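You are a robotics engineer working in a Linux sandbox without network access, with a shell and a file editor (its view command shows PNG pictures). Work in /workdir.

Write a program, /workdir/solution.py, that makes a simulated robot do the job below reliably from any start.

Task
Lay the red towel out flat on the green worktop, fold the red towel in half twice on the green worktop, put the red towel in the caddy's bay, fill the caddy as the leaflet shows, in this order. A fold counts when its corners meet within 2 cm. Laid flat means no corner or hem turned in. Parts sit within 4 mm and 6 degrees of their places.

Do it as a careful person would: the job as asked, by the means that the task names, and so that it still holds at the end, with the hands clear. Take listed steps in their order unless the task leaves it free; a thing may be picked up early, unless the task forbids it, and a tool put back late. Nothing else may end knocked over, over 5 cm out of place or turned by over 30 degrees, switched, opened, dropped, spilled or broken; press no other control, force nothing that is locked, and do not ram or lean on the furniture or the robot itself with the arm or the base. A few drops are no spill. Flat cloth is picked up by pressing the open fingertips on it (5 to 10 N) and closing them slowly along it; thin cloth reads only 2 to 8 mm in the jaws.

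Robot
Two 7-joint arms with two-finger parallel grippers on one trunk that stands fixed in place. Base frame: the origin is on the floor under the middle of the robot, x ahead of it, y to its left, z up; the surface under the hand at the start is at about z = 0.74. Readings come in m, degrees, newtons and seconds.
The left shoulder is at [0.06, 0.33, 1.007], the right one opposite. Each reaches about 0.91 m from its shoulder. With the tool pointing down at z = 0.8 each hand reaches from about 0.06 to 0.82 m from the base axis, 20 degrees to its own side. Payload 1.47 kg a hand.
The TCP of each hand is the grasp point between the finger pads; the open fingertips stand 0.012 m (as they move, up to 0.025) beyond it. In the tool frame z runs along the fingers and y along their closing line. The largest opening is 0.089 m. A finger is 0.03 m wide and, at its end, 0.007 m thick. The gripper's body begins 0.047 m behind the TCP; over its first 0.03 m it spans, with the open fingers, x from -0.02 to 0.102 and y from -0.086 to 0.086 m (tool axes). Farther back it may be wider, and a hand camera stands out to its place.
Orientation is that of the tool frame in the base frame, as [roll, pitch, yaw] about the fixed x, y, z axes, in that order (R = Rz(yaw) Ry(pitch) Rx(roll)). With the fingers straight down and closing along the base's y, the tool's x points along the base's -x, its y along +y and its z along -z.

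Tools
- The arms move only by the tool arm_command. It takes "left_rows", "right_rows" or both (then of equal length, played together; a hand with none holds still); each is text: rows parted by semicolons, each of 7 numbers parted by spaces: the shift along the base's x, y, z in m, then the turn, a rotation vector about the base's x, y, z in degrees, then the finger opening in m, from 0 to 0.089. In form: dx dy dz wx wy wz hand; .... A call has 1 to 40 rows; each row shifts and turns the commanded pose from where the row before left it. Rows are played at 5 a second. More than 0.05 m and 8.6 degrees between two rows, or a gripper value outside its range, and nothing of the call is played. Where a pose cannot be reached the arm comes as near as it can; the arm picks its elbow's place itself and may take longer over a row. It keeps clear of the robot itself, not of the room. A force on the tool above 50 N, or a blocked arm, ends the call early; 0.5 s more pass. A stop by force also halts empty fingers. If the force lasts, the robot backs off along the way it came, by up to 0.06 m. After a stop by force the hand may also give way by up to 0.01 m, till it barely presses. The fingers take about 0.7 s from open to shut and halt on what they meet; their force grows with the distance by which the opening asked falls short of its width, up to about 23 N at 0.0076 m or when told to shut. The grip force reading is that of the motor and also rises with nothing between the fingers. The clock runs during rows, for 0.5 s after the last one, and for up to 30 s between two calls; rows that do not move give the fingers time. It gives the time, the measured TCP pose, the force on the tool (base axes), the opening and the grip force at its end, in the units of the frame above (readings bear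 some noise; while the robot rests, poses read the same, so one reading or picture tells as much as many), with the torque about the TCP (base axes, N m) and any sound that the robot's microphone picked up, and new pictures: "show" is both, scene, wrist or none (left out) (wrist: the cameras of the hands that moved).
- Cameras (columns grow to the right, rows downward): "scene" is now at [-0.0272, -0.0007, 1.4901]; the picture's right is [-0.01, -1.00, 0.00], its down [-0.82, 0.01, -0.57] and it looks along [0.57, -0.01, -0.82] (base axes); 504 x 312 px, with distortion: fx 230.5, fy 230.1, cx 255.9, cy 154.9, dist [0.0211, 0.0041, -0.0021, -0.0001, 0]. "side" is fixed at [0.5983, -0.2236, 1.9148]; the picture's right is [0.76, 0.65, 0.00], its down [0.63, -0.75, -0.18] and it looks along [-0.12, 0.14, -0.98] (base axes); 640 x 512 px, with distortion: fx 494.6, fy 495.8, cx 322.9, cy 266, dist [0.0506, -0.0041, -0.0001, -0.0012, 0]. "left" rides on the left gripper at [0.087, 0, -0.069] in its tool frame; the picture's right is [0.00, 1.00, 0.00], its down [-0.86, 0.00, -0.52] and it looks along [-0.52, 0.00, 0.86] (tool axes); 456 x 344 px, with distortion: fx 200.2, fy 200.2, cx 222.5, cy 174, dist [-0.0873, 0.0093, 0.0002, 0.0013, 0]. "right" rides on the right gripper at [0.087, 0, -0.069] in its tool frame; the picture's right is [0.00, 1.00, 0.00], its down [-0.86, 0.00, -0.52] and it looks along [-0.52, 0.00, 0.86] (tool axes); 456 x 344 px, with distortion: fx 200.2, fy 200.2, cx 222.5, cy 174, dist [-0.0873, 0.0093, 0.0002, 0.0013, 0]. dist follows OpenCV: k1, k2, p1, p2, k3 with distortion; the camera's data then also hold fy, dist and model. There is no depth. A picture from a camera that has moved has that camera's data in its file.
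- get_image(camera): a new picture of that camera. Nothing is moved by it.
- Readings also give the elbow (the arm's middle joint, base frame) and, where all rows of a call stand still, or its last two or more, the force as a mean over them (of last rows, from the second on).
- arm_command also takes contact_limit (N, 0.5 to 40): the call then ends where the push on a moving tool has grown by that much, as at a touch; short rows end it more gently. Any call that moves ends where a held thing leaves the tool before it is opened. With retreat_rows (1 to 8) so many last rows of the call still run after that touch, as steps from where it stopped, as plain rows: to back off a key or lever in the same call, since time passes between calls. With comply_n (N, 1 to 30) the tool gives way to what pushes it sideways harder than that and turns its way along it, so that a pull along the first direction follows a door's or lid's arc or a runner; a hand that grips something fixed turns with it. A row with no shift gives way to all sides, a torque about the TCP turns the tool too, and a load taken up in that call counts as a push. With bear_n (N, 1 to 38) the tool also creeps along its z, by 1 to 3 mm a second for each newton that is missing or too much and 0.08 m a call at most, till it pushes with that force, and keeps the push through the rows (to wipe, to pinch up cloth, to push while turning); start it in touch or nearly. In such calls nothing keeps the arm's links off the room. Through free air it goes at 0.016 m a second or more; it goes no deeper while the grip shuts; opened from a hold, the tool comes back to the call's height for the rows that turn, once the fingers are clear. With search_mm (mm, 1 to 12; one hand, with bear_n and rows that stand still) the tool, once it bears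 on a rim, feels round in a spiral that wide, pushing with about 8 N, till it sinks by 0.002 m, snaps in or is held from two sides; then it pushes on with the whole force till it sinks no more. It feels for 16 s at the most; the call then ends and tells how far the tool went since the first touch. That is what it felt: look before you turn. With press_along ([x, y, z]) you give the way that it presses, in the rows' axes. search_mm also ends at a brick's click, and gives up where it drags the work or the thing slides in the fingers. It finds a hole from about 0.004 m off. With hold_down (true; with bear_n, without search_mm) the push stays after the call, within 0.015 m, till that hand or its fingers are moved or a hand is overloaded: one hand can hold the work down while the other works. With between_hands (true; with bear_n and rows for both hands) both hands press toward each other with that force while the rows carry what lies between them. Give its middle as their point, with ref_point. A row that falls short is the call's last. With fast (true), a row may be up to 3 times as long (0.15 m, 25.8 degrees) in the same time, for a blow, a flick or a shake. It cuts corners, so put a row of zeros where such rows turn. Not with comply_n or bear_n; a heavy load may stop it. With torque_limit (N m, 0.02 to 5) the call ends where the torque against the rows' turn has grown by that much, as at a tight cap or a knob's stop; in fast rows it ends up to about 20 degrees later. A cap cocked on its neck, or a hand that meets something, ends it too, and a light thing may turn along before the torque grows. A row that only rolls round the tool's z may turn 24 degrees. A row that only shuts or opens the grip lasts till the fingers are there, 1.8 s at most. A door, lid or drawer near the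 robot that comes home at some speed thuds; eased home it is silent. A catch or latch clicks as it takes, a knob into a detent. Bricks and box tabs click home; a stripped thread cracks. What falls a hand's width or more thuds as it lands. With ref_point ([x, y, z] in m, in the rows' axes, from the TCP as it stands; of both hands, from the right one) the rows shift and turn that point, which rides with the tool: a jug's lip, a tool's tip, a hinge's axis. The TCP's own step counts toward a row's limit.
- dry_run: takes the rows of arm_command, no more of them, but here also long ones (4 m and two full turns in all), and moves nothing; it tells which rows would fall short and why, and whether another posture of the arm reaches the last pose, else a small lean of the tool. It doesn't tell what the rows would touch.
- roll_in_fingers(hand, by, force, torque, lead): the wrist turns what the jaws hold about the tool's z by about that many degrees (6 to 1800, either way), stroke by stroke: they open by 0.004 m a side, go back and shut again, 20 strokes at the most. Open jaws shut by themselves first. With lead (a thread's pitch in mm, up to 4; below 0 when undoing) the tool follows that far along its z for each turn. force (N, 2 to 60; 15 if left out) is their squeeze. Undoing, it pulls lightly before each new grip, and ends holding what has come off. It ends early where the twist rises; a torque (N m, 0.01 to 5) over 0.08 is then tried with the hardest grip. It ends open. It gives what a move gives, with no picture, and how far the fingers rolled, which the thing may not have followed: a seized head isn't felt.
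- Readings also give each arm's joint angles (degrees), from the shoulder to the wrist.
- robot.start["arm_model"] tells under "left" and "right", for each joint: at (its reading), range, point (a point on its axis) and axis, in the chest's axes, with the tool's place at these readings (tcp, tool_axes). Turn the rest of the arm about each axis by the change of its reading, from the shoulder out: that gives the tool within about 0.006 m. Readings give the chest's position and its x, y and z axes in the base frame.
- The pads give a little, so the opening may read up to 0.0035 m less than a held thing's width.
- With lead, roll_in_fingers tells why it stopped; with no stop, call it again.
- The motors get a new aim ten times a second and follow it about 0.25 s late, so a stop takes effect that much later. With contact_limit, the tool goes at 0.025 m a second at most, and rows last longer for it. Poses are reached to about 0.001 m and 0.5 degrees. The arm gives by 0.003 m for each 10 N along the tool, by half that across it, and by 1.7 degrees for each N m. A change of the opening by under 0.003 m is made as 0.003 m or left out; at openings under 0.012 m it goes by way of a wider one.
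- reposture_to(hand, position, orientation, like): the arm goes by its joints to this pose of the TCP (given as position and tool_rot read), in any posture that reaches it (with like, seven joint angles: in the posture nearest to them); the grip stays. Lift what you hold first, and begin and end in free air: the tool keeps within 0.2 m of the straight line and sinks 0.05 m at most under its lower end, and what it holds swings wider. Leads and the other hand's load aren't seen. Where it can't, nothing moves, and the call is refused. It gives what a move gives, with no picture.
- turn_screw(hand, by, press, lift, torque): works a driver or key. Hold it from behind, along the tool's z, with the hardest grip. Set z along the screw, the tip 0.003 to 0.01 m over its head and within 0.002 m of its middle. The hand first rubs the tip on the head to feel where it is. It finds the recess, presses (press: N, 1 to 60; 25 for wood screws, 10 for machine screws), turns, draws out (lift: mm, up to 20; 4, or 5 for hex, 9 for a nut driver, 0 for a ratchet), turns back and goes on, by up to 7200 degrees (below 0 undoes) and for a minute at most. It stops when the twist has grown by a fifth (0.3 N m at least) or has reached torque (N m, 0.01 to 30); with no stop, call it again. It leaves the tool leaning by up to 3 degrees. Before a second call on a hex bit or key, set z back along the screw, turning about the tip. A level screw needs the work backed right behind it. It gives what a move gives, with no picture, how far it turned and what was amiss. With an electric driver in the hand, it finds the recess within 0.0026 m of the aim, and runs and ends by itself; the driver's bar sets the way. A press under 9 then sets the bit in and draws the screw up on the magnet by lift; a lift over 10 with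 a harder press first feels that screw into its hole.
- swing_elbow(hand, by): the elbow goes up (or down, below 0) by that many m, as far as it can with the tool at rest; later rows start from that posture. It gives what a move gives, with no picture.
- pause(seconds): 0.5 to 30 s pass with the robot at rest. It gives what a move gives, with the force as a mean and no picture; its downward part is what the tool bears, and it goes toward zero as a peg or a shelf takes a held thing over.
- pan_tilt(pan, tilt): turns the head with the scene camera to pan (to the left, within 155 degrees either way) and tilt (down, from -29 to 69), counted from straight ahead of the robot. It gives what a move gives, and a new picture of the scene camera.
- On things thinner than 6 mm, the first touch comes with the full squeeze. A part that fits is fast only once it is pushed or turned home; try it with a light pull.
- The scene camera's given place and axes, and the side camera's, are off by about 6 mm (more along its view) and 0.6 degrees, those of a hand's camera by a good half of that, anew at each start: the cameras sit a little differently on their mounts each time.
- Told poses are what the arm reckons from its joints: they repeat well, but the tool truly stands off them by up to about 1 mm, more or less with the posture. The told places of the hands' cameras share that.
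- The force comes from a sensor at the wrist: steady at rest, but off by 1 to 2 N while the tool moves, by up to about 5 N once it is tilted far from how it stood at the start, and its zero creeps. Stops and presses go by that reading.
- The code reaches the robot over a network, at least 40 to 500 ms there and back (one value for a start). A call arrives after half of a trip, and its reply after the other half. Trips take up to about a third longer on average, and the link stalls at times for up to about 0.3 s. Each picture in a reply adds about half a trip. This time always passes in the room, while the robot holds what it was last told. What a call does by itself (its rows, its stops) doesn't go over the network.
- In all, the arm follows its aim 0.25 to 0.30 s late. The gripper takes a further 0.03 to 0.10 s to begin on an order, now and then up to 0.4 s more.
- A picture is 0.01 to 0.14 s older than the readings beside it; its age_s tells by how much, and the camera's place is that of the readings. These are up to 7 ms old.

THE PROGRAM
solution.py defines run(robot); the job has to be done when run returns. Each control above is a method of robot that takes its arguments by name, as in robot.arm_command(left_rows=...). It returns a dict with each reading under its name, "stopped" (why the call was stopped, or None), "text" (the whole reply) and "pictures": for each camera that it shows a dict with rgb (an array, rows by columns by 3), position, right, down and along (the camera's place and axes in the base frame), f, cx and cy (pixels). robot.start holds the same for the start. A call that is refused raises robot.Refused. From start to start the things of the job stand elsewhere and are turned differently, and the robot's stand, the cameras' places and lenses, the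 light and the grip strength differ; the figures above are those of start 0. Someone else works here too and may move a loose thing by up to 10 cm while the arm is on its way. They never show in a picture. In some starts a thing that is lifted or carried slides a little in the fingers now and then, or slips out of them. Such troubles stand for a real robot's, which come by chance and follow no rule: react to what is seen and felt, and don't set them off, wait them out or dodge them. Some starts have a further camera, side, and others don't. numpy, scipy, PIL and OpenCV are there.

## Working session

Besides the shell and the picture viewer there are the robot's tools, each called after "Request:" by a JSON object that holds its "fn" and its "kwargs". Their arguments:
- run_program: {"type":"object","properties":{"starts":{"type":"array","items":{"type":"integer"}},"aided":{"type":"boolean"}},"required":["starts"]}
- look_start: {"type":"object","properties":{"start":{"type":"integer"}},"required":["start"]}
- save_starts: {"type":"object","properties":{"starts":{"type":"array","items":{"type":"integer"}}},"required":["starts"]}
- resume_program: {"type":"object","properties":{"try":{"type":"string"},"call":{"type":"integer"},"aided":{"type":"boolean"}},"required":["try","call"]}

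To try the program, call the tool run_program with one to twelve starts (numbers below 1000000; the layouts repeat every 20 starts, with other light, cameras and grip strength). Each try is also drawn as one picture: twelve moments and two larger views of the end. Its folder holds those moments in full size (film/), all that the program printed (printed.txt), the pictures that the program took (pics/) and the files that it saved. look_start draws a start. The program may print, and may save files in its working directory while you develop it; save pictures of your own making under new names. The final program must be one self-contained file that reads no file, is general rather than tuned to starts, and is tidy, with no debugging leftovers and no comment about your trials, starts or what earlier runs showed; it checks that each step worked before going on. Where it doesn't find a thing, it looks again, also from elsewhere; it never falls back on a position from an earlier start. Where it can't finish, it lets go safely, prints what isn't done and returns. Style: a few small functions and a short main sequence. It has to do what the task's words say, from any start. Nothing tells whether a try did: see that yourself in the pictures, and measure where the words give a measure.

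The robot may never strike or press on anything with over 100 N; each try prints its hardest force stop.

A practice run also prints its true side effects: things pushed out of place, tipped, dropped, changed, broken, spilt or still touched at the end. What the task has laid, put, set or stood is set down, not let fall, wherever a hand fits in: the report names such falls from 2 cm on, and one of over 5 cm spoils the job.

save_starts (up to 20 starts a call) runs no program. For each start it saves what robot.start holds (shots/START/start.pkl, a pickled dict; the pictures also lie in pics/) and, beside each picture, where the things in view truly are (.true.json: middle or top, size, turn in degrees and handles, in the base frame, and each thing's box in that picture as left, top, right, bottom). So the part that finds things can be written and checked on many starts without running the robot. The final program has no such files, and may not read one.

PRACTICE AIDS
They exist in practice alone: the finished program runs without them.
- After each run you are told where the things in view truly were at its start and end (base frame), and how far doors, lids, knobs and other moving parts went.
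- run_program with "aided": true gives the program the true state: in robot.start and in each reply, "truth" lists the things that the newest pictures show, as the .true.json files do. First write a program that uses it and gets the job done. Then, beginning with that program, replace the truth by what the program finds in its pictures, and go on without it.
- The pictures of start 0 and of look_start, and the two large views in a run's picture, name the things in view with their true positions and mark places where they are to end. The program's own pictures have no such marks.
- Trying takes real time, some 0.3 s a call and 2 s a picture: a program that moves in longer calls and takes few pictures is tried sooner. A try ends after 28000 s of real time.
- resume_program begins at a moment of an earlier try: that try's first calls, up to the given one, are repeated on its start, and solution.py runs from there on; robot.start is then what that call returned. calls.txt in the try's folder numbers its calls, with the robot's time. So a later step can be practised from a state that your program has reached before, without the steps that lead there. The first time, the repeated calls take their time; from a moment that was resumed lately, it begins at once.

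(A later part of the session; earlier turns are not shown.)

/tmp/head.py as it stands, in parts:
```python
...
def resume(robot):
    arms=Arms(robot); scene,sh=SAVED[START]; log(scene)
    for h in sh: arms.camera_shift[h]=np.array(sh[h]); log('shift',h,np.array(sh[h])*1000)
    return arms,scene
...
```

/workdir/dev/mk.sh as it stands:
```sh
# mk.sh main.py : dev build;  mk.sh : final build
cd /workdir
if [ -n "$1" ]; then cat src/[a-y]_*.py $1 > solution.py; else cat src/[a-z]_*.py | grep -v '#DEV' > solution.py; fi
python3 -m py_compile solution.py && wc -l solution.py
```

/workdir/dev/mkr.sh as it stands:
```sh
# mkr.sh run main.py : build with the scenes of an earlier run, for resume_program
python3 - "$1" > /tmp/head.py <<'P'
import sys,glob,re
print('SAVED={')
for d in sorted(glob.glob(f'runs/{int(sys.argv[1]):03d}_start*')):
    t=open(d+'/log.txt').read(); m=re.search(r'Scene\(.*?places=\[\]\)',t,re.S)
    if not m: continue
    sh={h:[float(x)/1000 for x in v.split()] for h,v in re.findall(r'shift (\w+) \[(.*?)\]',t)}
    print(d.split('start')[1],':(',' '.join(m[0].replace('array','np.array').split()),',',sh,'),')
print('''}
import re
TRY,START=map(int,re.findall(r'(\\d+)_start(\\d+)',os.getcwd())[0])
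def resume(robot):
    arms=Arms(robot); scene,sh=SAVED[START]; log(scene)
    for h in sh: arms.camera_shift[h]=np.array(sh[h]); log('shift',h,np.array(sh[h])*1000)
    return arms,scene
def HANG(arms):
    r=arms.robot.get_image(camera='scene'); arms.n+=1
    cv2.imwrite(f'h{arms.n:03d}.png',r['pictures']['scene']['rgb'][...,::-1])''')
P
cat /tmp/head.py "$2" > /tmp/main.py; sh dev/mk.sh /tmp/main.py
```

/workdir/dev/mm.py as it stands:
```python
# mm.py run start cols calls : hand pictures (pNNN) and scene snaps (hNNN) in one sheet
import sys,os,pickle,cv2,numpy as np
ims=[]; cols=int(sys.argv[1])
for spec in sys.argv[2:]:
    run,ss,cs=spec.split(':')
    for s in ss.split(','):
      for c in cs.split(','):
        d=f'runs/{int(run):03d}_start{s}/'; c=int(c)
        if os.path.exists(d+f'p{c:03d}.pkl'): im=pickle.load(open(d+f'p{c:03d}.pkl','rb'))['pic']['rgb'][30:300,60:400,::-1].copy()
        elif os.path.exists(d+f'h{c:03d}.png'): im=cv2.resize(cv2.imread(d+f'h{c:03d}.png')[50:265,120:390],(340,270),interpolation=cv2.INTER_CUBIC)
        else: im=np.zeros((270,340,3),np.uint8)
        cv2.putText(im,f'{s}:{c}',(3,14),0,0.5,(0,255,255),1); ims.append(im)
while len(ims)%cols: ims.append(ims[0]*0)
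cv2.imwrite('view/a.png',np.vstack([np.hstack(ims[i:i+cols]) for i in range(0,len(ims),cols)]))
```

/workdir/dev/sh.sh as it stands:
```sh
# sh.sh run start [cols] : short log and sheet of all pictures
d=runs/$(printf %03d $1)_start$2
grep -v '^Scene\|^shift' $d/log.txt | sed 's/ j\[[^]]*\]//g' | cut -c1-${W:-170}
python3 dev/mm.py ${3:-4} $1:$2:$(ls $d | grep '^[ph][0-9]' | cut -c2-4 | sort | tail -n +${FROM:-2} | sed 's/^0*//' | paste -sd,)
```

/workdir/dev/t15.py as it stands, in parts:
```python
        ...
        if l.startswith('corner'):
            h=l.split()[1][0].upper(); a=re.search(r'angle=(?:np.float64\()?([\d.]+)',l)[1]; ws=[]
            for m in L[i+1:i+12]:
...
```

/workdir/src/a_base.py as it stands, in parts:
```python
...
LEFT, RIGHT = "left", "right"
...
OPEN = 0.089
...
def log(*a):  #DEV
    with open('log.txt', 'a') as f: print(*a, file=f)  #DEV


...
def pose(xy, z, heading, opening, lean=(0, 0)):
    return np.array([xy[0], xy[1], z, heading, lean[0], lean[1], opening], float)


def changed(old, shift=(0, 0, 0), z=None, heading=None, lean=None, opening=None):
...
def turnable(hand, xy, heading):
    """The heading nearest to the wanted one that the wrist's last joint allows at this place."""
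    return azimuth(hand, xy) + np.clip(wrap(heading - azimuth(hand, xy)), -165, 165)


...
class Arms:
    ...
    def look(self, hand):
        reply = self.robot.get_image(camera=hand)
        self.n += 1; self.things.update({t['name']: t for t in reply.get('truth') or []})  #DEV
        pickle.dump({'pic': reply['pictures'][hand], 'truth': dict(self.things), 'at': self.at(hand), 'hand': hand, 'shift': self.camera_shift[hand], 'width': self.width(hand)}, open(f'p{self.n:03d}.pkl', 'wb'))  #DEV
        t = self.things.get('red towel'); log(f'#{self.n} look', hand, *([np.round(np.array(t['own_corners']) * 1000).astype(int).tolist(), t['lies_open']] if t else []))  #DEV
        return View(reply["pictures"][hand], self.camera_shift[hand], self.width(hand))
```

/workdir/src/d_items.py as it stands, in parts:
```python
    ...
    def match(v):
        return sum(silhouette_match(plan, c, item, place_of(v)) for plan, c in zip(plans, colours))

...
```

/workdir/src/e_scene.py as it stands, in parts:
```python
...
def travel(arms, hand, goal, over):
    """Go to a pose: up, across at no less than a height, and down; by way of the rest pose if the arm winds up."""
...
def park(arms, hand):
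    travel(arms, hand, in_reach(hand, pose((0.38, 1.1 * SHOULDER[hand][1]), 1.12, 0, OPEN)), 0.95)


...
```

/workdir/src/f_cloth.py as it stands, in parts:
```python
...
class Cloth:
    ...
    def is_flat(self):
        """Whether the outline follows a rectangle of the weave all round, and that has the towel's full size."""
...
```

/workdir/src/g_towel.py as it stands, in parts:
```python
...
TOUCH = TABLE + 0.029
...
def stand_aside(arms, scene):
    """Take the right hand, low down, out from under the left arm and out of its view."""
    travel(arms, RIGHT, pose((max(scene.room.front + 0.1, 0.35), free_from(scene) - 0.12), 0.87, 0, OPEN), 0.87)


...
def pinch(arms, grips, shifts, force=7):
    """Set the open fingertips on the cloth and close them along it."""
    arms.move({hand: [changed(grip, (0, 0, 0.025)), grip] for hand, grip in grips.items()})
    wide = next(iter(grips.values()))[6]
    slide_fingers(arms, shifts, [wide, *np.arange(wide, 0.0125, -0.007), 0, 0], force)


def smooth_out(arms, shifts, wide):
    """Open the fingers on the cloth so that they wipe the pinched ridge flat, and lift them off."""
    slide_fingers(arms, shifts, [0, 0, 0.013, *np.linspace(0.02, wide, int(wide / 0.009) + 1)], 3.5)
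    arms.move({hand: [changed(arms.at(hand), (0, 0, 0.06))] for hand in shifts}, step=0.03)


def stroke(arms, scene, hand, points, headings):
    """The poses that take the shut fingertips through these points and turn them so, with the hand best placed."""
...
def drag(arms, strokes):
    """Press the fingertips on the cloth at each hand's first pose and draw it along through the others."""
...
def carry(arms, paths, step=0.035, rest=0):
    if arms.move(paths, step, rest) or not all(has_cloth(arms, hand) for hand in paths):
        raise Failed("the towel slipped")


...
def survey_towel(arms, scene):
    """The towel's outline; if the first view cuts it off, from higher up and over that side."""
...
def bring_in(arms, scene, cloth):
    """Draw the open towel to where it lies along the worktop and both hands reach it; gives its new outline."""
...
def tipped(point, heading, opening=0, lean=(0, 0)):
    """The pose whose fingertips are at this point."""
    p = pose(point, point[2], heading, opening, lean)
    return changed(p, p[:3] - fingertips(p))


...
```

```bash
cd /workdir; cat > dev/t28.py <<'P'
# t28.py run [starts] : fold and stow statistics
import sys,re,glob,numpy as np,itertools
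run=int(sys.argv[1])
for d in sorted(glob.glob(f'runs/{run:03d}_start*'),key=lambda d:int(d.split('start')[1])):
    if len(sys.argv)>2 and d.split('start')[1] not in sys.argv[2].split(','): continue
    out=[d.split('start')[1]]; C=None; tugs=0; n=0
    f=lambda v:','.join(str(int(round(x))) for x in v)
    mx=lambda: f'MAX {max(np.linalg.norm(a-b) for a,b in itertools.combinations(C,2)):.0f}'
    for l in open(d+'/log.txt'):
        m=re.match(r'#(\d+) (look \w+|snap) (\[\[.*?\]\])(.*)',l)
        tag=None
        if m:
            C=np.array(eval(m[3])); n=m[1]
            if m[2]=='snap': tag=m[4].strip()
        if l.startswith('draw'): tugs+=1
        if l.startswith('RECOVER'): out.append('REC')
        if l.startswith('FAILED'): out.append(f'#{n} '+l.strip())
        if l.startswith('pinched'): out.append('p'+f(np.array(eval(l[8:]))*1e4))
        if l.startswith('aim'):
            u=(C[2]+C[3]-C[0]-C[1])[:2]; u=u/np.linalg.norm(u)
            out.append(f'tugs{tugs} shear'+f([(C[1]-C[0])[:2]@u,(C[2]-C[3])[:2]@u]))
        nums=[float(x) for x in re.findall(r'-?\d+\.?\d*',l)]
        if l.startswith('corner'): out.append(f'\n   #{n} corner {f(nums[:3])} {f((C[1]-C[0])[:2])}|{f((C[2]-C[3])[:2])}')
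        if l.startswith('landing'): out.append(f'#{n} [{f(nums[:2])}]>{f(nums[2:])}')
        if tag=='doubled': out.append(f'F1 {f((C[1]-C[0])[:2])}|{f((C[2]-C[3])[:2])}')
        elif l.startswith('stack'): out.append(f'\n   #{n} stack {f(nums)} {f((C[1]-C[0])[:2])}|{f((C[2]-C[3])[:2])} halves {f(((C[2]+C[3]-C[0]-C[1])/2)[:2])} {mx()}')
        elif l.startswith('stowed'): out.append(f'#{n} stowed {mx()}')
        elif tag: out.append(f'{tag} {mx()}')
    print(*out)
P
python3 dev/t28.py 46
```

```text
39 tugs6 shear0,-2 p23,23 F1 5,-1|6,0 p23,29 
   #109 corner 496,120,87 -3,7|5,-1 #112 [70,45]>-12,-3 #114 [54,42]>9,-10 #116 [66,33]>-10,11 #118 [53,44]>12,-10 
   #122 stack 163,226 -11,13|5,-1 halves -10,8 MAX 24 p81 gripped MAX 19 hanging MAX 13 in bay MAX 16 #134 stowed MAX 28
43 tugs10 shear1,6 p23,23 F1 -5,-1|-4,-3 p23,27 
   #135 corner 445,162,89 -4,-1|0,-1 #138 [70,45]>-6,-6 #140 [63,39]>1,-7 #142 [64,32]>-3,17 #144 [61,49]>2,-10 
   #148 stack 164,225 -4,-1|12,-10 halves 10,-6 MAX 21 p80 gripped MAX 18 hanging MAX 13 in bay MAX 12 #160 stowed MAX 6
44 tugs3 shear12,6 p24,24 F1 -9,-5|-8,-5 p24,28 
   #78 corner 409,218,90 -8,-5|2,-18 #81 [70,45]>-7,-4 #83 [61,41]>1,-7 #85 [62,34]>-2,7 #87 [59,41]>2,-9 
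   #91 stack 159,227 -9,-5|8,-8 halves 8,-4 MAX 17 p68 gripped MAX 12 hanging MAX 222 in bay MAX 88 #104 stowed MAX 90
46 tugs3 shear-4,-4 p28,24 F1 6,-3|5,-2 p24,28 
   #79 corner 446,184,87 -3,6|5,-1 #82 [70,45]>-13,1 #84 [53,46]>8,-12 #86 [64,34]>-4,6 #88 [58,40]>1,-1 
   #92 stack 159,243 -30,15|5,-2 halves 4,-38 MAX 51 p48 gripped MAX 47 hanging MAX 332 in bay MAX 260 #105 stowed MAX 274
48 tugs4 shear-8,-10 p32,23 F1 6,-6|5,-5 p23,29 
   #78 corner 489,109,87 0,2|4,-5 #81 [70,45]>-9,-1 #83 [58,44]>7,-9 #85 [67,34]>-2,6 #87 [64,40]>-1,-2 
   #91 stack 162,233 -11,-8|4,-5 halves -6,0 MAX 14 p115 gripped MAX 14 hanging MAX 22 in bay MAX 23 #104 stowed MAX 21
50 #104 FAILED the towel did not come to lie flat failed MAX 525
55 tugs3 shear7,4 p89,29 p36 F1 -27,0|-7,3 p24,29 
   #80 corner 550,128,88 -26,2|2,-9 #83 [70,45]>-10,-13 #85 [57,32]>1,-9 #87 [59,24]>2,7 #89 [62,30]>-1,-4 
   #93 stack 170,238 -27,1|18,-13 halves 10,7 MAX 33 p100 gripped MAX 18 hanging MAX 19 in bay MAX 21 #105 stowed MAX 27
58 tugs6 shear3,4 p55,25 F1 -4,-4|-4,-4 p25,27 
   #103 corner 446,90,89 -4,-3|-1,-1 #106 [70,45]>-11,-7 #108 [56,38]>1,-9 #110 [58,29]>1,-7 #112 [60,22]>-4,22 
   #116 stack 154,238 -4,-3|8,-6 halves 0,26 MAX 31 p53 gripped MAX 30 hanging MAX 256 in bay MAX 275 #129 stowed MAX 276
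60 tugs3 shear1,1 p23,23 F1 -4,1|-4,-1 p23,32 
   #81 corner 440,192,89 -3,1|-1,-12 #85 [70,45]>-7,-9 #87 [61,36]>-4,10 #89 [56,46]>4,-16 #91 [61,30]>-3,17 
   #95 stack 155,237 -4,1|10,-9 halves 0,26 MAX 32 p43 gripped MAX 28 hanging MAX 232 in bay MAX 110 #108 stowed MAX 106
67 tugs6 shear2,5 p24,24 F1 -4,-1|-4,-4 p24,27 
   #94 corner 411,194,88 -4,-1|3,-6 #97 [70,45]>-5,-7 #99 [63,38]>0,-7 #101 [63,31]>-4,10 #103 [58,41]>3,-7 
   #107 stack 157,233 -4,0|25,-14 halves -8,11 MAX 29 p60 gripped MAX 17 hanging MAX 32 in bay MAX 35 #120 stowed MAX 47
69 tugs7 shear2,-3 p25,25 F1 5,-2|10,-3 p25,28 
   #115 corner 411,142,87 -5,16|9,-4 #118 [70,45]>-5,-7 #120 [63,38]>0,-4 
   #124 stack 158,228 -4,7|9,-5 halves -10,2 MAX 18 p73 gripped MAX 12 hanging MAX 14 in bay MAX 14 #136 stowed MAX 9
73 tugs4 shear-4,-8 p25,25 F1 5,-3|4,-4 p25,29 
   #80 corner 548,192,87 -3,4|3,-4 #83 [70,45]>-11,1 #85 [56,46]>7,-12 #87 [65,34]>-5,14 #89 [58,47]>4,-10 
   #93 stack 165,223 -7,11|3,-4 halves -12,8 MAX 23 p72 gripped MAX 17 hanging MAX 14 in bay MAX 13 #105 stowed MAX 26
```

```bash
cd /workdir; grep -A0 -h "look right\|landing" runs/046_start43/log.txt | tail -10 | cut -c1-130;  grep -A0 -h "look right\|landing" runs/046_start58/log.txt | tail -10 | cut -c1-130; python3 dev/mm.py 4 46:43:138,140,142,144,148,160 46:58:106,108,110,112,116,129 46:46:88,92,105 46:67:120
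```

```text
--
#142 look right [[441, 160, 743], [437, 159, 741], [446, 153, 771], [428, 167, 770]] 0.24
landing [64.154 31.617] [-2.689 17.302]
--
#144 look right [[437, 161, 743], [433, 160, 741], [448, 145, 759], [430, 151, 763]] 0.26
landing [60.658 48.919] [  2.16  -10.283]
--
#148 look right [[438, 161, 743], [434, 160, 741], [452, 149, 745], [440, 159, 746]] 0.27
--
#160 look right [[593, -263, 749], [591, -263, 747], [593, -266, 752], [593, -268, 750]] 0.24
--
#110 look right [[446, 87, 743], [441, 84, 741], [459, 76, 748], [450, 82, 754]] 0.26
landing [58.083 28.843] [ 1.181 -6.652]
--
#112 look right [[446, 87, 744], [442, 84, 741], [448, 96, 764], [433, 102, 768]] 0.25
landing [59.618 22.191] [-4.166 22.397]
--
#116 look right [[446, 87, 742], [442, 84, 741], [448, 109, 741], [440, 115, 745]] 0.27
--
#129 look right [[500, -425, 747], [518, -203, 749], [441, -468, 749], [449, -469, 747]] 0.26
```

View /workdir/view/a.png

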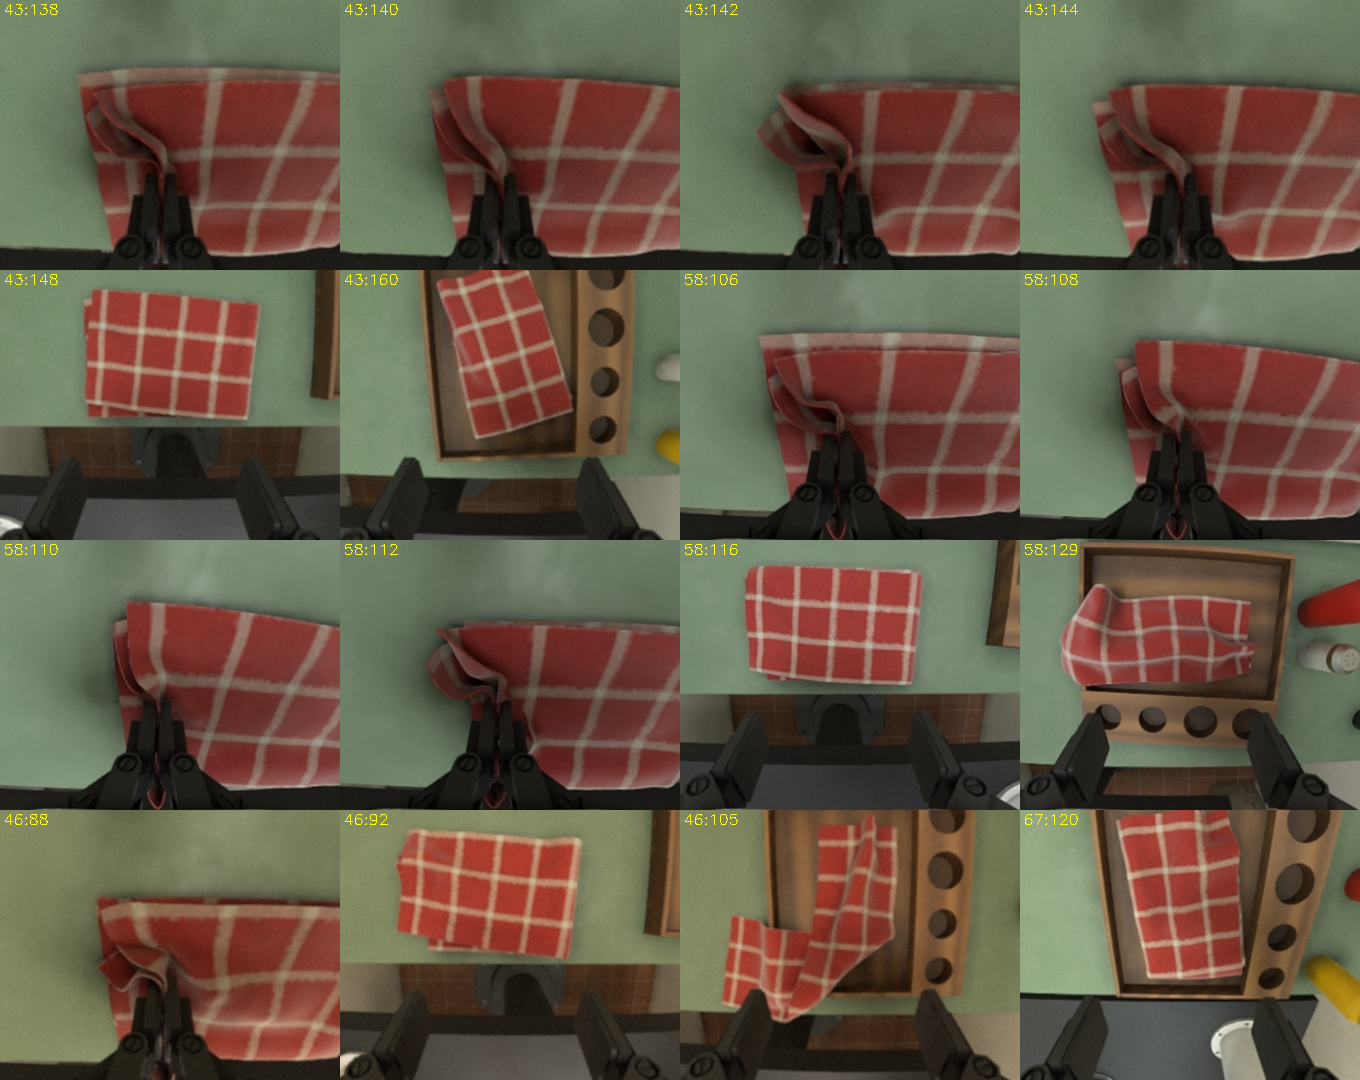

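```bash
cd /workdir; grep -h "look left\|^flat\|^draw" runs/046_start50/log.txt | sed 's/Tip(xy=array//; s/np.float64//g' | cut -c1-125 | tail -32; cat dev/zc.py; python3 dev/mm.py 4 46:50:$(grep -h "look left" runs/046_start50/log.txt | tail -12 | cut -d' ' -f1 | tr -d '#' | paste -sd,)
```

```text
draw 1.07 ([0.807, 0.278]), inward=(168.62052585981706), angle=(113.35842055353231), blunt=(0.0010826268106946108), bent=(0.0
#34 look left [[424, 341, 741], [373, 111, 742], [712, -3, 741], [827, 258, 741]] 0.85
#36 look left [[424, 341, 741], [373, 111, 742], [712, -3, 741], [827, 258, 741]] 0.85
draw 0.7 ([0.417, 0.368]), inward=(-45.884485493146464), angle=(101.2244085113336), blunt=(0.0023785361685713445), bent=(0.00
#42 look left [[375, 499, 741], [309, 292, 680], [639, 91, 741], [773, 349, 741]] 0.92
#44 look left [[375, 499, 741], [309, 292, 680], [639, 91, 741], [773, 349, 741]] 0.92
draw 1.21 ([0.329, 0.259]), inward=(34.29315949679765), angle=(111.41368100640469), blunt=(0.0015339107189971497), bent=(0.00
#50 look left [[332, 242, 665], [313, -29, 737], [730, 89, 741], [652, 371, 741]] 0.91
#52 look left [[332, 242, 665], [313, -29, 737], [730, 89, 741], [652, 371, 741]] 0.91
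draw 0.23 ([0.652, 0.368]), inward=(-121.22002455548117), angle=(92.3676385073617), blunt=(0.0036397601334977317), bent=(0.00
#58 look left [[316, 379, 739], [411, 103, 742], [818, 245, 741], [725, 526, 741]] 1.0
#60 look left [[316, 379, 739], [411, 103, 742], [818, 245, 741], [725, 526, 741]] 1.0
flat 11.4 [0.439 0.297]
draw 0.27 ([0.816, 0.25 ]), inward=(157.15713636922197), angle=(92.47400865588463), blunt=(0.003697452710610112), bent=(0.000
#66 look left [[409, 408, 741], [374, 115, 742], [720, 11, 741], [825, 288, 741]] 0.9
#68 look left [[409, 408, 741], [374, 115, 742], [720, 11, 741], [825, 288, 741]] 0.9
draw 0.39 ([0.413, 0.406]), inward=(-54.19373293545822), angle=(96.79929852176618), blunt=(0.003256160873480064), bent=(0.000
#74 look left [[380, 527, 741], [305, 255, 694], [666, 88, 741], [781, 357, 741]] 0.97
flat 56.3 [0.441 0.297]
draw 0.77 ([0.329, 0.233]), inward=(32.974558122763995), angle=(114.05088375447203), blunt=(0.00031226305029893913), bent=(0.
#80 look left [[330, 251, 671], [327, -26, 741], [742, 98, 741], [660, 382, 741]] 0.94
#82 look left [[330, 251, 671], [327, -26, 741], [742, 98, 741], [660, 382, 741]] 0.94
draw 0.2 ([0.66 , 0.379]), inward=(-119.51041895731782), angle=(91.23363269986413), blunt=(0.00346630017930569), bent=(0.0003
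#88 look left [[317, 371, 740], [419, 96, 742], [823, 248, 741], [724, 526, 741]] 1.0
#90 look left [[317, 371, 740], [419, 96, 742], [823, 248, 741], [724, 526, 741]] 1.0
flat 10.5 [0.439 0.297]
draw 0.2 ([0.822, 0.251]), inward=(156.01334007142736), angle=(93.2816010113819), blunt=(0.003749244747551172), bent=(0.00043
#96 look left [[399, 400, 741], [384, 105, 742], [721, 12, 741], [820, 291, 741]] 0.88
#98 look left [[399, 400, 741], [384, 105, 742], [721, 12, 741], [820, 291, 741]] 0.88
draw 0.34 ([0.404, 0.399]), inward=(-50.79792689847839), angle=(94.0003011261254), blunt=(0.0038377002135428252), bent=(0.000
#104 look left [[379, 526, 741], [305, 253, 692], [665, 86, 741], [779, 355, 741]] 0.97
flat 58.6 [0.441 0.297]
# zc.py run cols half corner start:calls ... : zoom on a true corner (index) in the given looks
exec(open('dev/t12.py').read().split("if __name__=='__main__':\n    ims")[0])
run,cols,half=int(sys.argv[1]),int(sys.argv[2]),float(sys.argv[3]); ims=[]
for spec in sys.argv[4:]:
    s,cs,ks=spec.split(':'); scn=scene_of(run,s)
    for c in cs.split(','):
        v=ld(run,s,int(c)); cl=Cloth(v,scn); C=np.array(v.d['truth']['red towel']['own_corners'])
        for k in ks:
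            im=draw(cl,v,C,half,0.14/half,C[int(k),:2]); cv2.putText(im,f'{s}:{c} c{k} z{(C[int(k),2]-.74)*1000:.0f}',(3,14),0,0.45,(0,255,255),1); ims.append(im)
tile(ims,cols)
```

View /workdir/view/a.png

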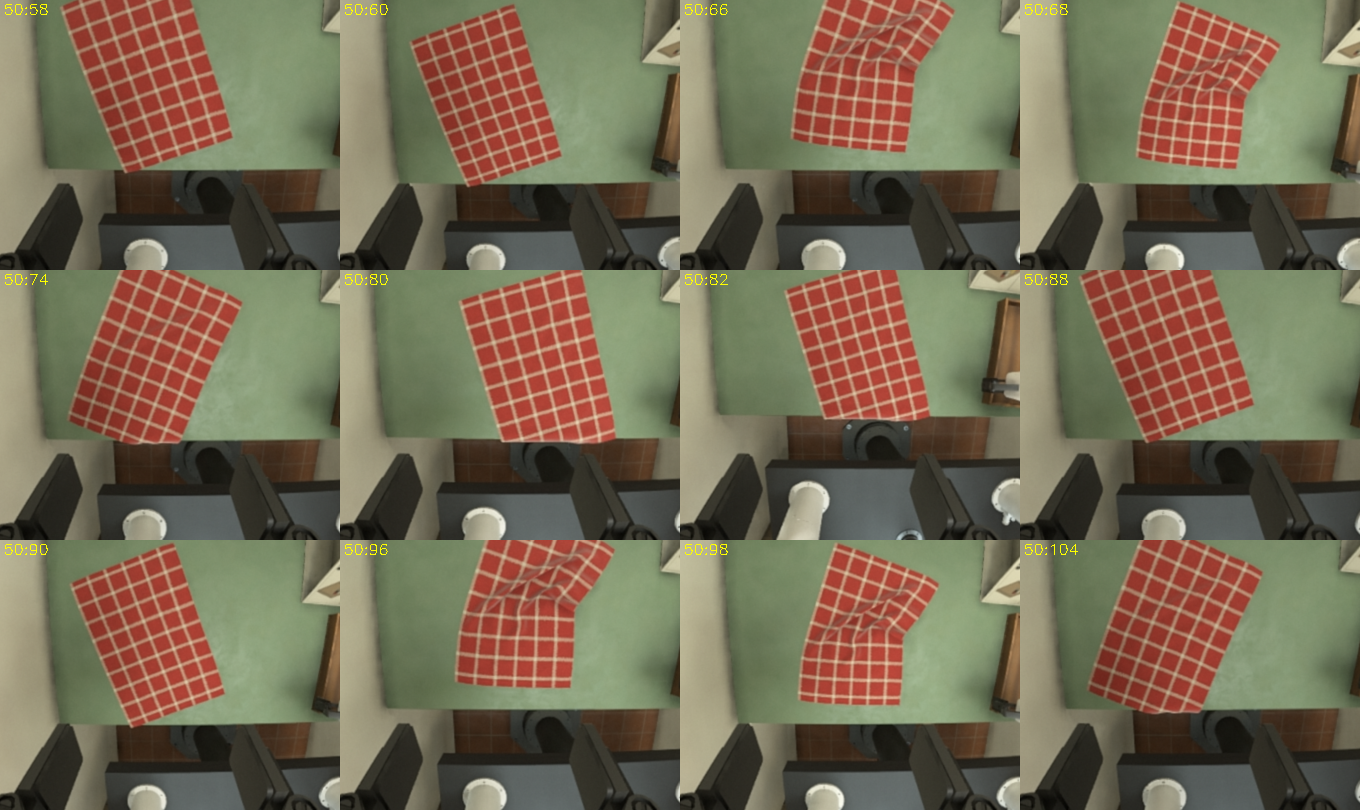

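```bash
cd /workdir; python3 dev/zc.py 37 4 0.06 52:57,71,85,99:0 54:54,68,82,96:2; cp view/a.png view/b.png; python3 dev/mm.py 4 37:52:57,71,85,99 37:54:54,68,82,96; python3 -c "
import cv2,numpy as np
a=cv2.imread('view/a.png');b=cv2.imread('view/b.png');b=cv2.copyMakeBorder(b,0,0,0,a.shape[1]-b.shape[1],0);cv2.imwrite('view/a.png',np.vstack([a,b]))"; for s in 52 54; do grep -h "look left\|^flat" runs/037_start$s/log.txt | cut -c1-100 | tail -22; done
```

```text
#37 look left [[430, 165, 741], [688, 48, 741], [818, 457, 741], [540, 555, 741]] 0.97
flat 21.1 [0.296 0.439]
#43 look left [[370, 257, 741], [652, 247, 741], [616, 674, 741], [320, 659, 741]] 0.97
flat 22.2 [0.295 0.44 ]
#49 look left [[321, 44, 741], [602, 91, 741], [491, 506, 741], [265, 432, 675]] 0.92
#51 look left [[321, 44, 741], [602, 91, 741], [491, 506, 741], [265, 432, 675]] 0.92
#57 look left [[405, 256, 741], [687, 225, 741], [696, 660, 741], [399, 662, 741]] 0.97
flat 21.8 [0.295 0.44 ]
#63 look left [[422, 151, 741], [688, 49, 741], [800, 472, 741], [512, 547, 741]] 0.99
#65 look left [[422, 151, 741], [688, 49, 741], [800, 472, 741], [512, 547, 741]] 0.99
flat 20.6 [0.296 0.439]
#71 look left [[353, 256, 741], [636, 239, 741], [615, 676, 741], [318, 661, 741]] 0.98
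flat 22.0 [0.295 0.44 ]
#77 look left [[323, 43, 741], [603, 101, 741], [476, 517, 741], [268, 428, 664]] 0.92
#79 look left [[323, 43, 741], [603, 101, 741], [476, 517, 741], [268, 428, 664]] 0.92
#85 look left [[392, 264, 741], [674, 222, 741], [697, 658, 741], [400, 670, 741]] 0.98
flat 21.5 [0.295 0.44 ]
#91 look left [[421, 149, 741], [689, 50, 741], [796, 474, 741], [507, 546, 741]] 0.99
#93 look left [[421, 149, 741], [689, 50, 741], [796, 474, 741], [507, 546, 741]] 0.99
flat 21.2 [0.296 0.439]
#99 look left [[349, 257, 741], [633, 236, 741], [617, 673, 741], [320, 662, 741]] 0.99
flat 21.4 [0.295 0.44 ]
#26 look left [[664, 532, 745], [536, 524, 741], [375, 207, 741], [606, 169, 741]] 0.61
#32 look left [[759, 344, 743], [512, 483, 741], [418, 79, 741], [635, -18, 741]] 0.93
#34 look left [[759, 344, 743], [512, 483, 741], [418, 79, 741], [635, -18, 741]] 0.93
#40 look left [[550, 551, 741], [262, 560, 741], [380, 154, 741], [619, 177, 741]] 0.94
#46 look left [[482, 430, 741], [197, 393, 723], [295, -17, 741], [535, 2, 741]] 0.97
#48 look left [[482, 430, 741], [197, 393, 723], [295, -17, 741], [535, 2, 741]] 0.97
#54 look left [[642, 567, 741], [349, 570, 741], [388, 150, 741], [630, 131, 741]] 0.97
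flat 29.3 [0.295 0.438]
#60 look left [[737, 411, 741], [449, 473, 741], [409, 56, 741], [637, -15, 741]] 0.98
#62 look left [[737, 411, 741], [449, 473, 741], [409, 56, 741], [637, -15, 741]] 0.98
flat 32.1 [0.297 0.439]
#68 look left [[558, 589, 741], [263, 562, 741], [353, 148, 741], [592, 153, 741]] 0.98
flat 31.7 [0.296 0.438]
#74 look left [[459, 440, 741], [206, 381, 691], [298, -18, 741], [536, 11, 741]] 0.95
#76 look left [[459, 440, 741], [206, 381, 691], [298, -18, 741], [536, 11, 741]] 0.95
#82 look left [[644, 565, 742], [348, 576, 741], [379, 155, 741], [619, 129, 741]] 0.98
flat 30.0 [0.295 0.439]
#88 look left [[733, 412, 741], [443, 473, 741], [407, 55, 741], [636, -14, 741]] 0.99
#90 look left [[733, 412, 741], [443, 473, 741], [407, 55, 741], [636, -14, 741]] 0.99
flat 31.3 [0.297 0.439]
#96 look left [[558, 589, 741], [262, 563, 741], [350, 148, 741], [590, 153, 741]] 0.98
flat 31.2 [0.296 0.438]
```

View /workdir/view/a.png

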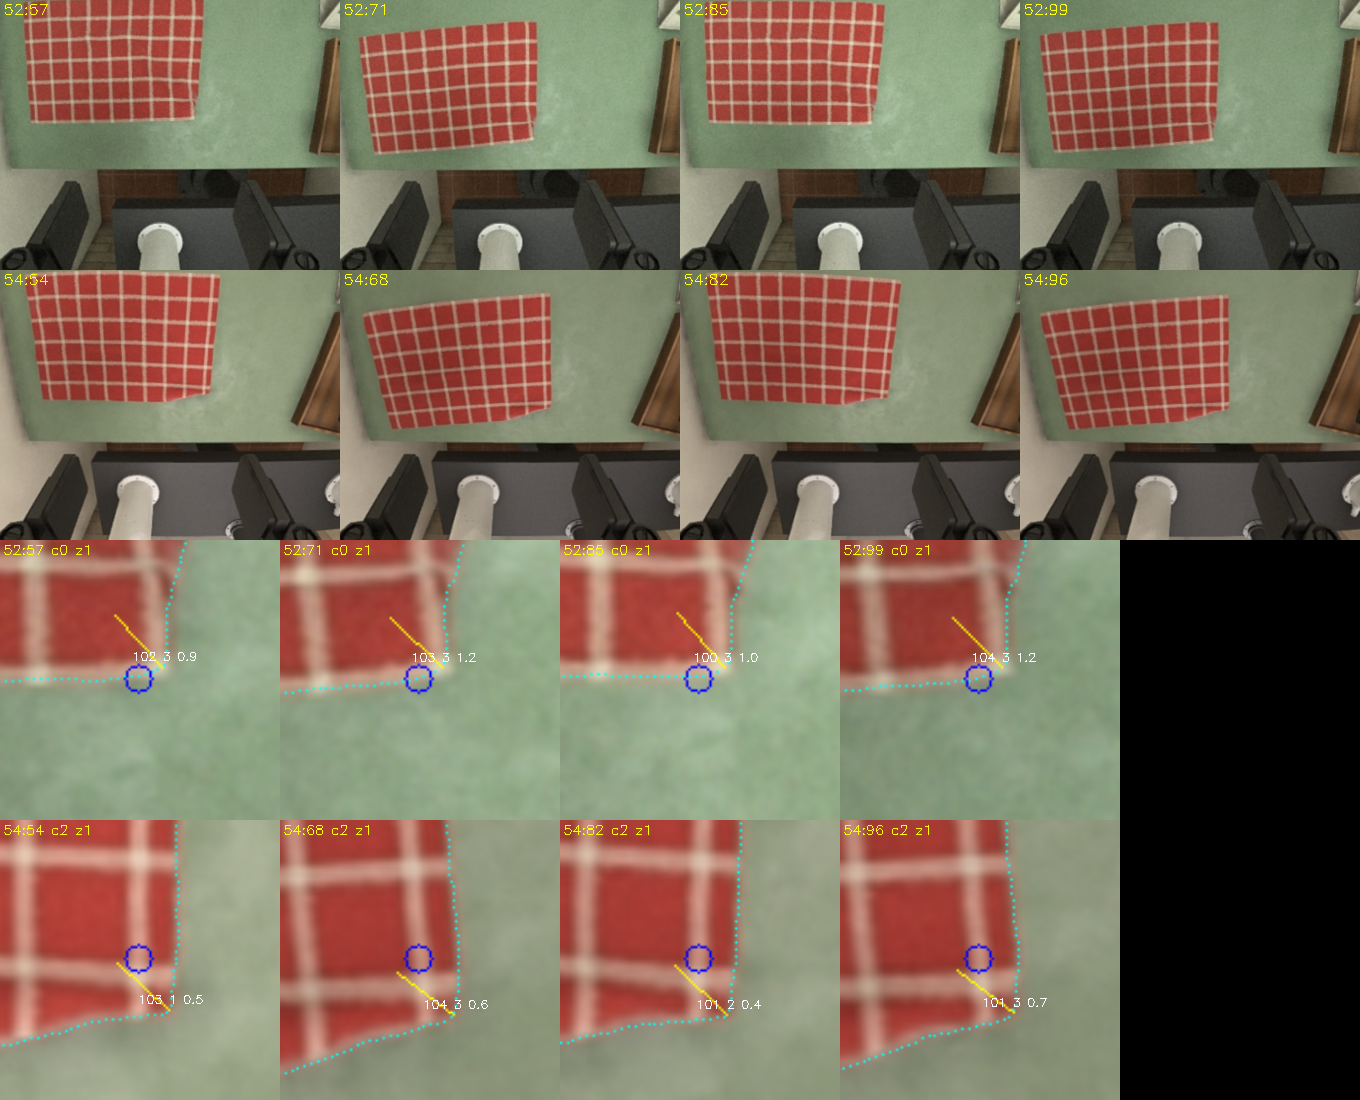

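```bash
cd /workdir; for s in 52 54; do grep -h "look left\|^draw" runs/037_start$s/log.txt | sed 's/Tip(xy=array//; s/np.float64//g' | cut -c1-90 | sed -n 3,12p; done; python3 dev/mm.py 4 37:52:$(grep -h "look left" runs/037_start52/log.txt | sed -n 3,6p | cut -d' ' -f1 | tr -d '#' | paste -sd,) 37:54:$(grep -h "look left" runs/037_start54/log.txt | sed -n '3,5p;7p' | cut -d' ' -f1 | tr -d '#' | paste -sd,)
```

```text
#15 look left [[462, 449, 741], [446, 302, 741], [613, 292, 741], [666, 488, 741]] 0.34
draw 0.87 ([0.449, 0.305]), inward=(64.14929423579504), angle=(86.32173741295183), blunt=(
#21 look left [[297, 250, 741], [328, 30, 741], [624, 270, 741], [579, 441, 741]] 0.61
draw 0.18 ([0.579, 0.438]), inward=(-107.1569366518213), angle=(93.54274988215535), blunt=
#27 look left [[328, 480, 741], [419, 214, 742], [803, 396, 741], [686, 668, 741]] 0.97
#29 look left [[328, 480, 741], [419, 214, 742], [803, 396, 741], [686, 668, 741]] 0.97
draw 0.25 ([0.421, 0.218]), inward=(67.43484978232921), angle=(91.38484571833355), blunt=(
#35 look left [[430, 165, 741], [688, 48, 741], [818, 457, 741], [540, 555, 741]] 0.97
#37 look left [[430, 165, 741], [688, 48, 741], [818, 457, 741], [540, 555, 741]] 0.97
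draw 0.32 ([0.542, 0.552]), inward=(-65.97355673483358), angle=(89.95541706331299), blunt=
#14 look left [[456, 449, 741], [417, 357, 750], [579, 285, 741], [656, 476, 741]] 0.33
draw 0.35 ([0.566, 0.26 ]), inward=(85.55465385525244), angle=(91.6516327402302), blunt=(0
#20 look left [[450, 363, 741], [363, 332, 742], [296, -24, 741], [530, 12, 741]] 0.57
draw 1.8 ([0.432, 0.379]), inward=(-127.52170770332222), angle=(95.09984648003304), blunt=
#26 look left [[664, 532, 745], [536, 524, 741], [375, 207, 741], [606, 169, 741]] 0.61
draw 0.13 ([0.605, 0.169]), inward=(125.64605430329624), angle=(92.28941037544753), blunt=
#32 look left [[759, 344, 743], [512, 483, 741], [418, 79, 741], [635, -18, 741]] 0.93
#34 look left [[759, 344, 743], [512, 483, 741], [418, 79, 741], [635, -18, 741]] 0.93
draw 0.25 ([0.516, 0.476]), inward=(-67.48427672181322), angle=(88.50593183609408), blunt=
#40 look left [[550, 551, 741], [262, 560, 741], [380, 154, 741], [619, 177, 741]] 0.94
```

View /workdir/view/a.png

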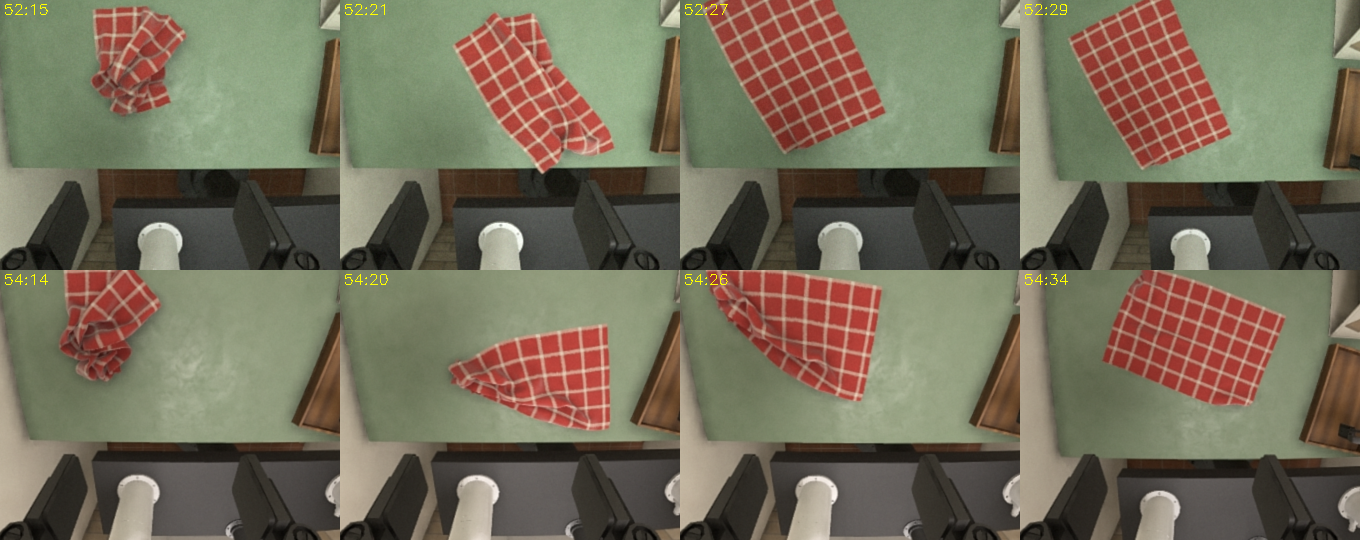

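```bash
cd /workdir; grep -h Scene runs/037_start5[24]/log.txt | cut -c1-220; cat > dev/r3.py <<'P'
def corners(arms): return np.array(arms.things['red towel']['own_corners'])
def SNAP(arms,tag=''):
    r=arms.robot.get_image(camera='scene'); arms.n+=1
    cv2.imwrite(f'h{arms.n:03d}.png',r['pictures']['scene']['rgb'][...,::-1])
    for t in r.get('truth') or []:
        if t['name']=='red towel': arms.things['red towel']=t; log(f'#{arms.n} snap',np.round(np.array(t['own_corners'])*1000).astype(int).tolist(),tag)
def side_look(arms,xy,z):
    travel(arms,RIGHT,tipped((xy[0],xy[1]-0.1,z),90,OPEN,(0,45)),0.87); arms.look(RIGHT)
def run(robot):
    arms,scene=resume(robot); f=scene.room.front
    try:
        SNAP(arms); c=corners(arms)[2,:2]
        a=c+[0.065,0.06]; b=np.array([f+0.005,a[1]])
        drag(arms,{LEFT:stroke(arms,scene,LEFT,[a,b],[0,0])}); SNAP(arms,'over')
        park(arms,LEFT)
        side_look(arms,(f-0.03,c[1]-0.02),0.76)
        stand_aside(arms,scene)
        drag(arms,{LEFT:stroke(arms,scene,LEFT,[b+[0.03,0],b+[0.17,0]],[0,0])}); SNAP(arms,'back')
        cl=survey_towel(arms,scene); cl=bring_in(arms,scene,cl)
        if cl.is_flat(): return
        c=corners(arms)[2,:2]; a=c+[0.05,0.05]
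        grip=pose(a,TOUCH+0.002,turnable(LEFT,a,-25),0.05)
        travel(arms,LEFT,changed(grip,z=0.83),0.86); pinch(arms,{LEFT:grip},{LEFT:np.zeros(2)})
        carry(arms,{LEFT:[changed(grip,z=0.89,opening=0)]},0.02,2)
        side_look(arms,(c[0],c[1]),0.79); SNAP(arms,'lifted'); stand_aside(arms,scene)
        carry(arms,{LEFT:[changed(grip,(-0.05,-0.02),z=0.85,opening=0),changed(grip,(0.0,0),z=0.8,opening=0),changed(grip,(0.06,0.025),z=0.775,opening=0)]},0.015,2)
        smooth_out(arms,{LEFT:np.zeros(2)},0.06)
        survey_towel(arms,scene).is_flat()
    except Failed as e: print(e); log('FAILED',e)
P
sh dev/mkr.sh 37 dev/r3.py
```

```text
Scene(room=Room(front=np.float64(0.27200000000000013), right=np.float64(-0.6339999999999997), left=np.float64(0.7380000000000015), leaflet_foot=np.float64(0.6360000000000005), leaflet_left=np.float64(-0.06199999999999917
Scene(room=Room(front=np.float64(0.21920000000000012), right=np.float64(-0.7379999999999998), left=np.float64(0.6380000000000015), leaflet_foot=np.float64(0.5880000000000004), leaflet_left=np.float64(-0.14999999999999925
1302 solution.py
```

Request:
{"fn": "resume_program", "kwargs": {"try": "037_start54", "call": 68, "aided": true}}

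```text
start 54: the program ran to its end; ended at 232 s after 23 calls; force stops 0; side effects: none; picture: runs/047_start54/film.png
truly, at the start (base frame, m): red towel middle [0.505, 0.402, 0.757], its own corners [[0.456, 0.449, 0.741], [0.417, 0.357, 0.75], [0.579, 0.285, 0.741], [0.656, 0.476, 0.741]], 33% lying open; green worktop top [0.51, -0.05, 0.74], turned 90.0 degrees; caddy's bay top [0.404, -0.221, 0.746], turned -102.0 degrees; barbecue caddy middle [0.397, -0.254, 0.757], turned -102.0 degrees; ketchup bottle middle [0.288, -0.48, 0.818], turned -152.0 degrees; mustard bottle middle [0.401, -0.519, 0.818], turned -57.0 degrees; salt pot middle [0.321, -0.586, 0.781], turned -44.0 degrees; pepper pot middle [0.436, -0.625, 0.781], turned 158.0 degrees; leaflet middle [0.682, -0.356, 0.873], turned -90.0 degrees
truly, at the end (base frame, m): red towel middle [0.415, 0.208, 0.741], its own corners [[0.542, 0.44, 0.741], [0.251, 0.413, 0.741], [0.288, -0.022, 0.741], [0.582, 0.005, 0.741]], 100% lying open; green worktop top [0.51, -0.05, 0.74], turned 90.0 degrees; caddy's bay top [0.404, -0.221, 0.746], turned -102.0 degrees; barbecue caddy middle [0.397, -0.254, 0.757], turned -102.0 degrees; ketchup bottle middle [0.288, -0.48, 0.818], turned -152.0 degrees; mustard bottle middle [0.401, -0.519, 0.818], turned -57.0 degrees; salt pot middle [0.321, -0.586, 0.781], turned -44.0 degrees; pepper pot middle [0.436, -0.625, 0.781], turned 158.0 degrees; leaflet middle [0.682, -0.356, 0.873], turned -90.0 degrees
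```

```bash
cd /workdir; FROM=1 sh dev/sh.sh 47 54 | grep -v '^#[0-9]* t='
```

```text
#1 snap [[558, 589, 741], [263, 562, 741], [353, 148, 741], [592, 153, 741]] 
#6 snap [[551, 466, 741], [287, 596, 741], [228, 210, 617], [350, 79, 741]] over
#9 look right [[551, 466, 741], [287, 596, 741], [228, 211, 616], [350, 79, 741]] 0.86
#15 snap [[557, 527, 741], [266, 571, 741], [214, 141, 729], [495, 102, 741]] back
#17 look left [[557, 527, 741], [266, 571, 741], [214, 141, 729], [495, 102, 741]] 0.99
#23 look left [[542, 440, 741], [251, 413, 741], [288, -22, 741], [582, 5, 741]] 1.0
flat 6.1 [0.297 0.441]
```

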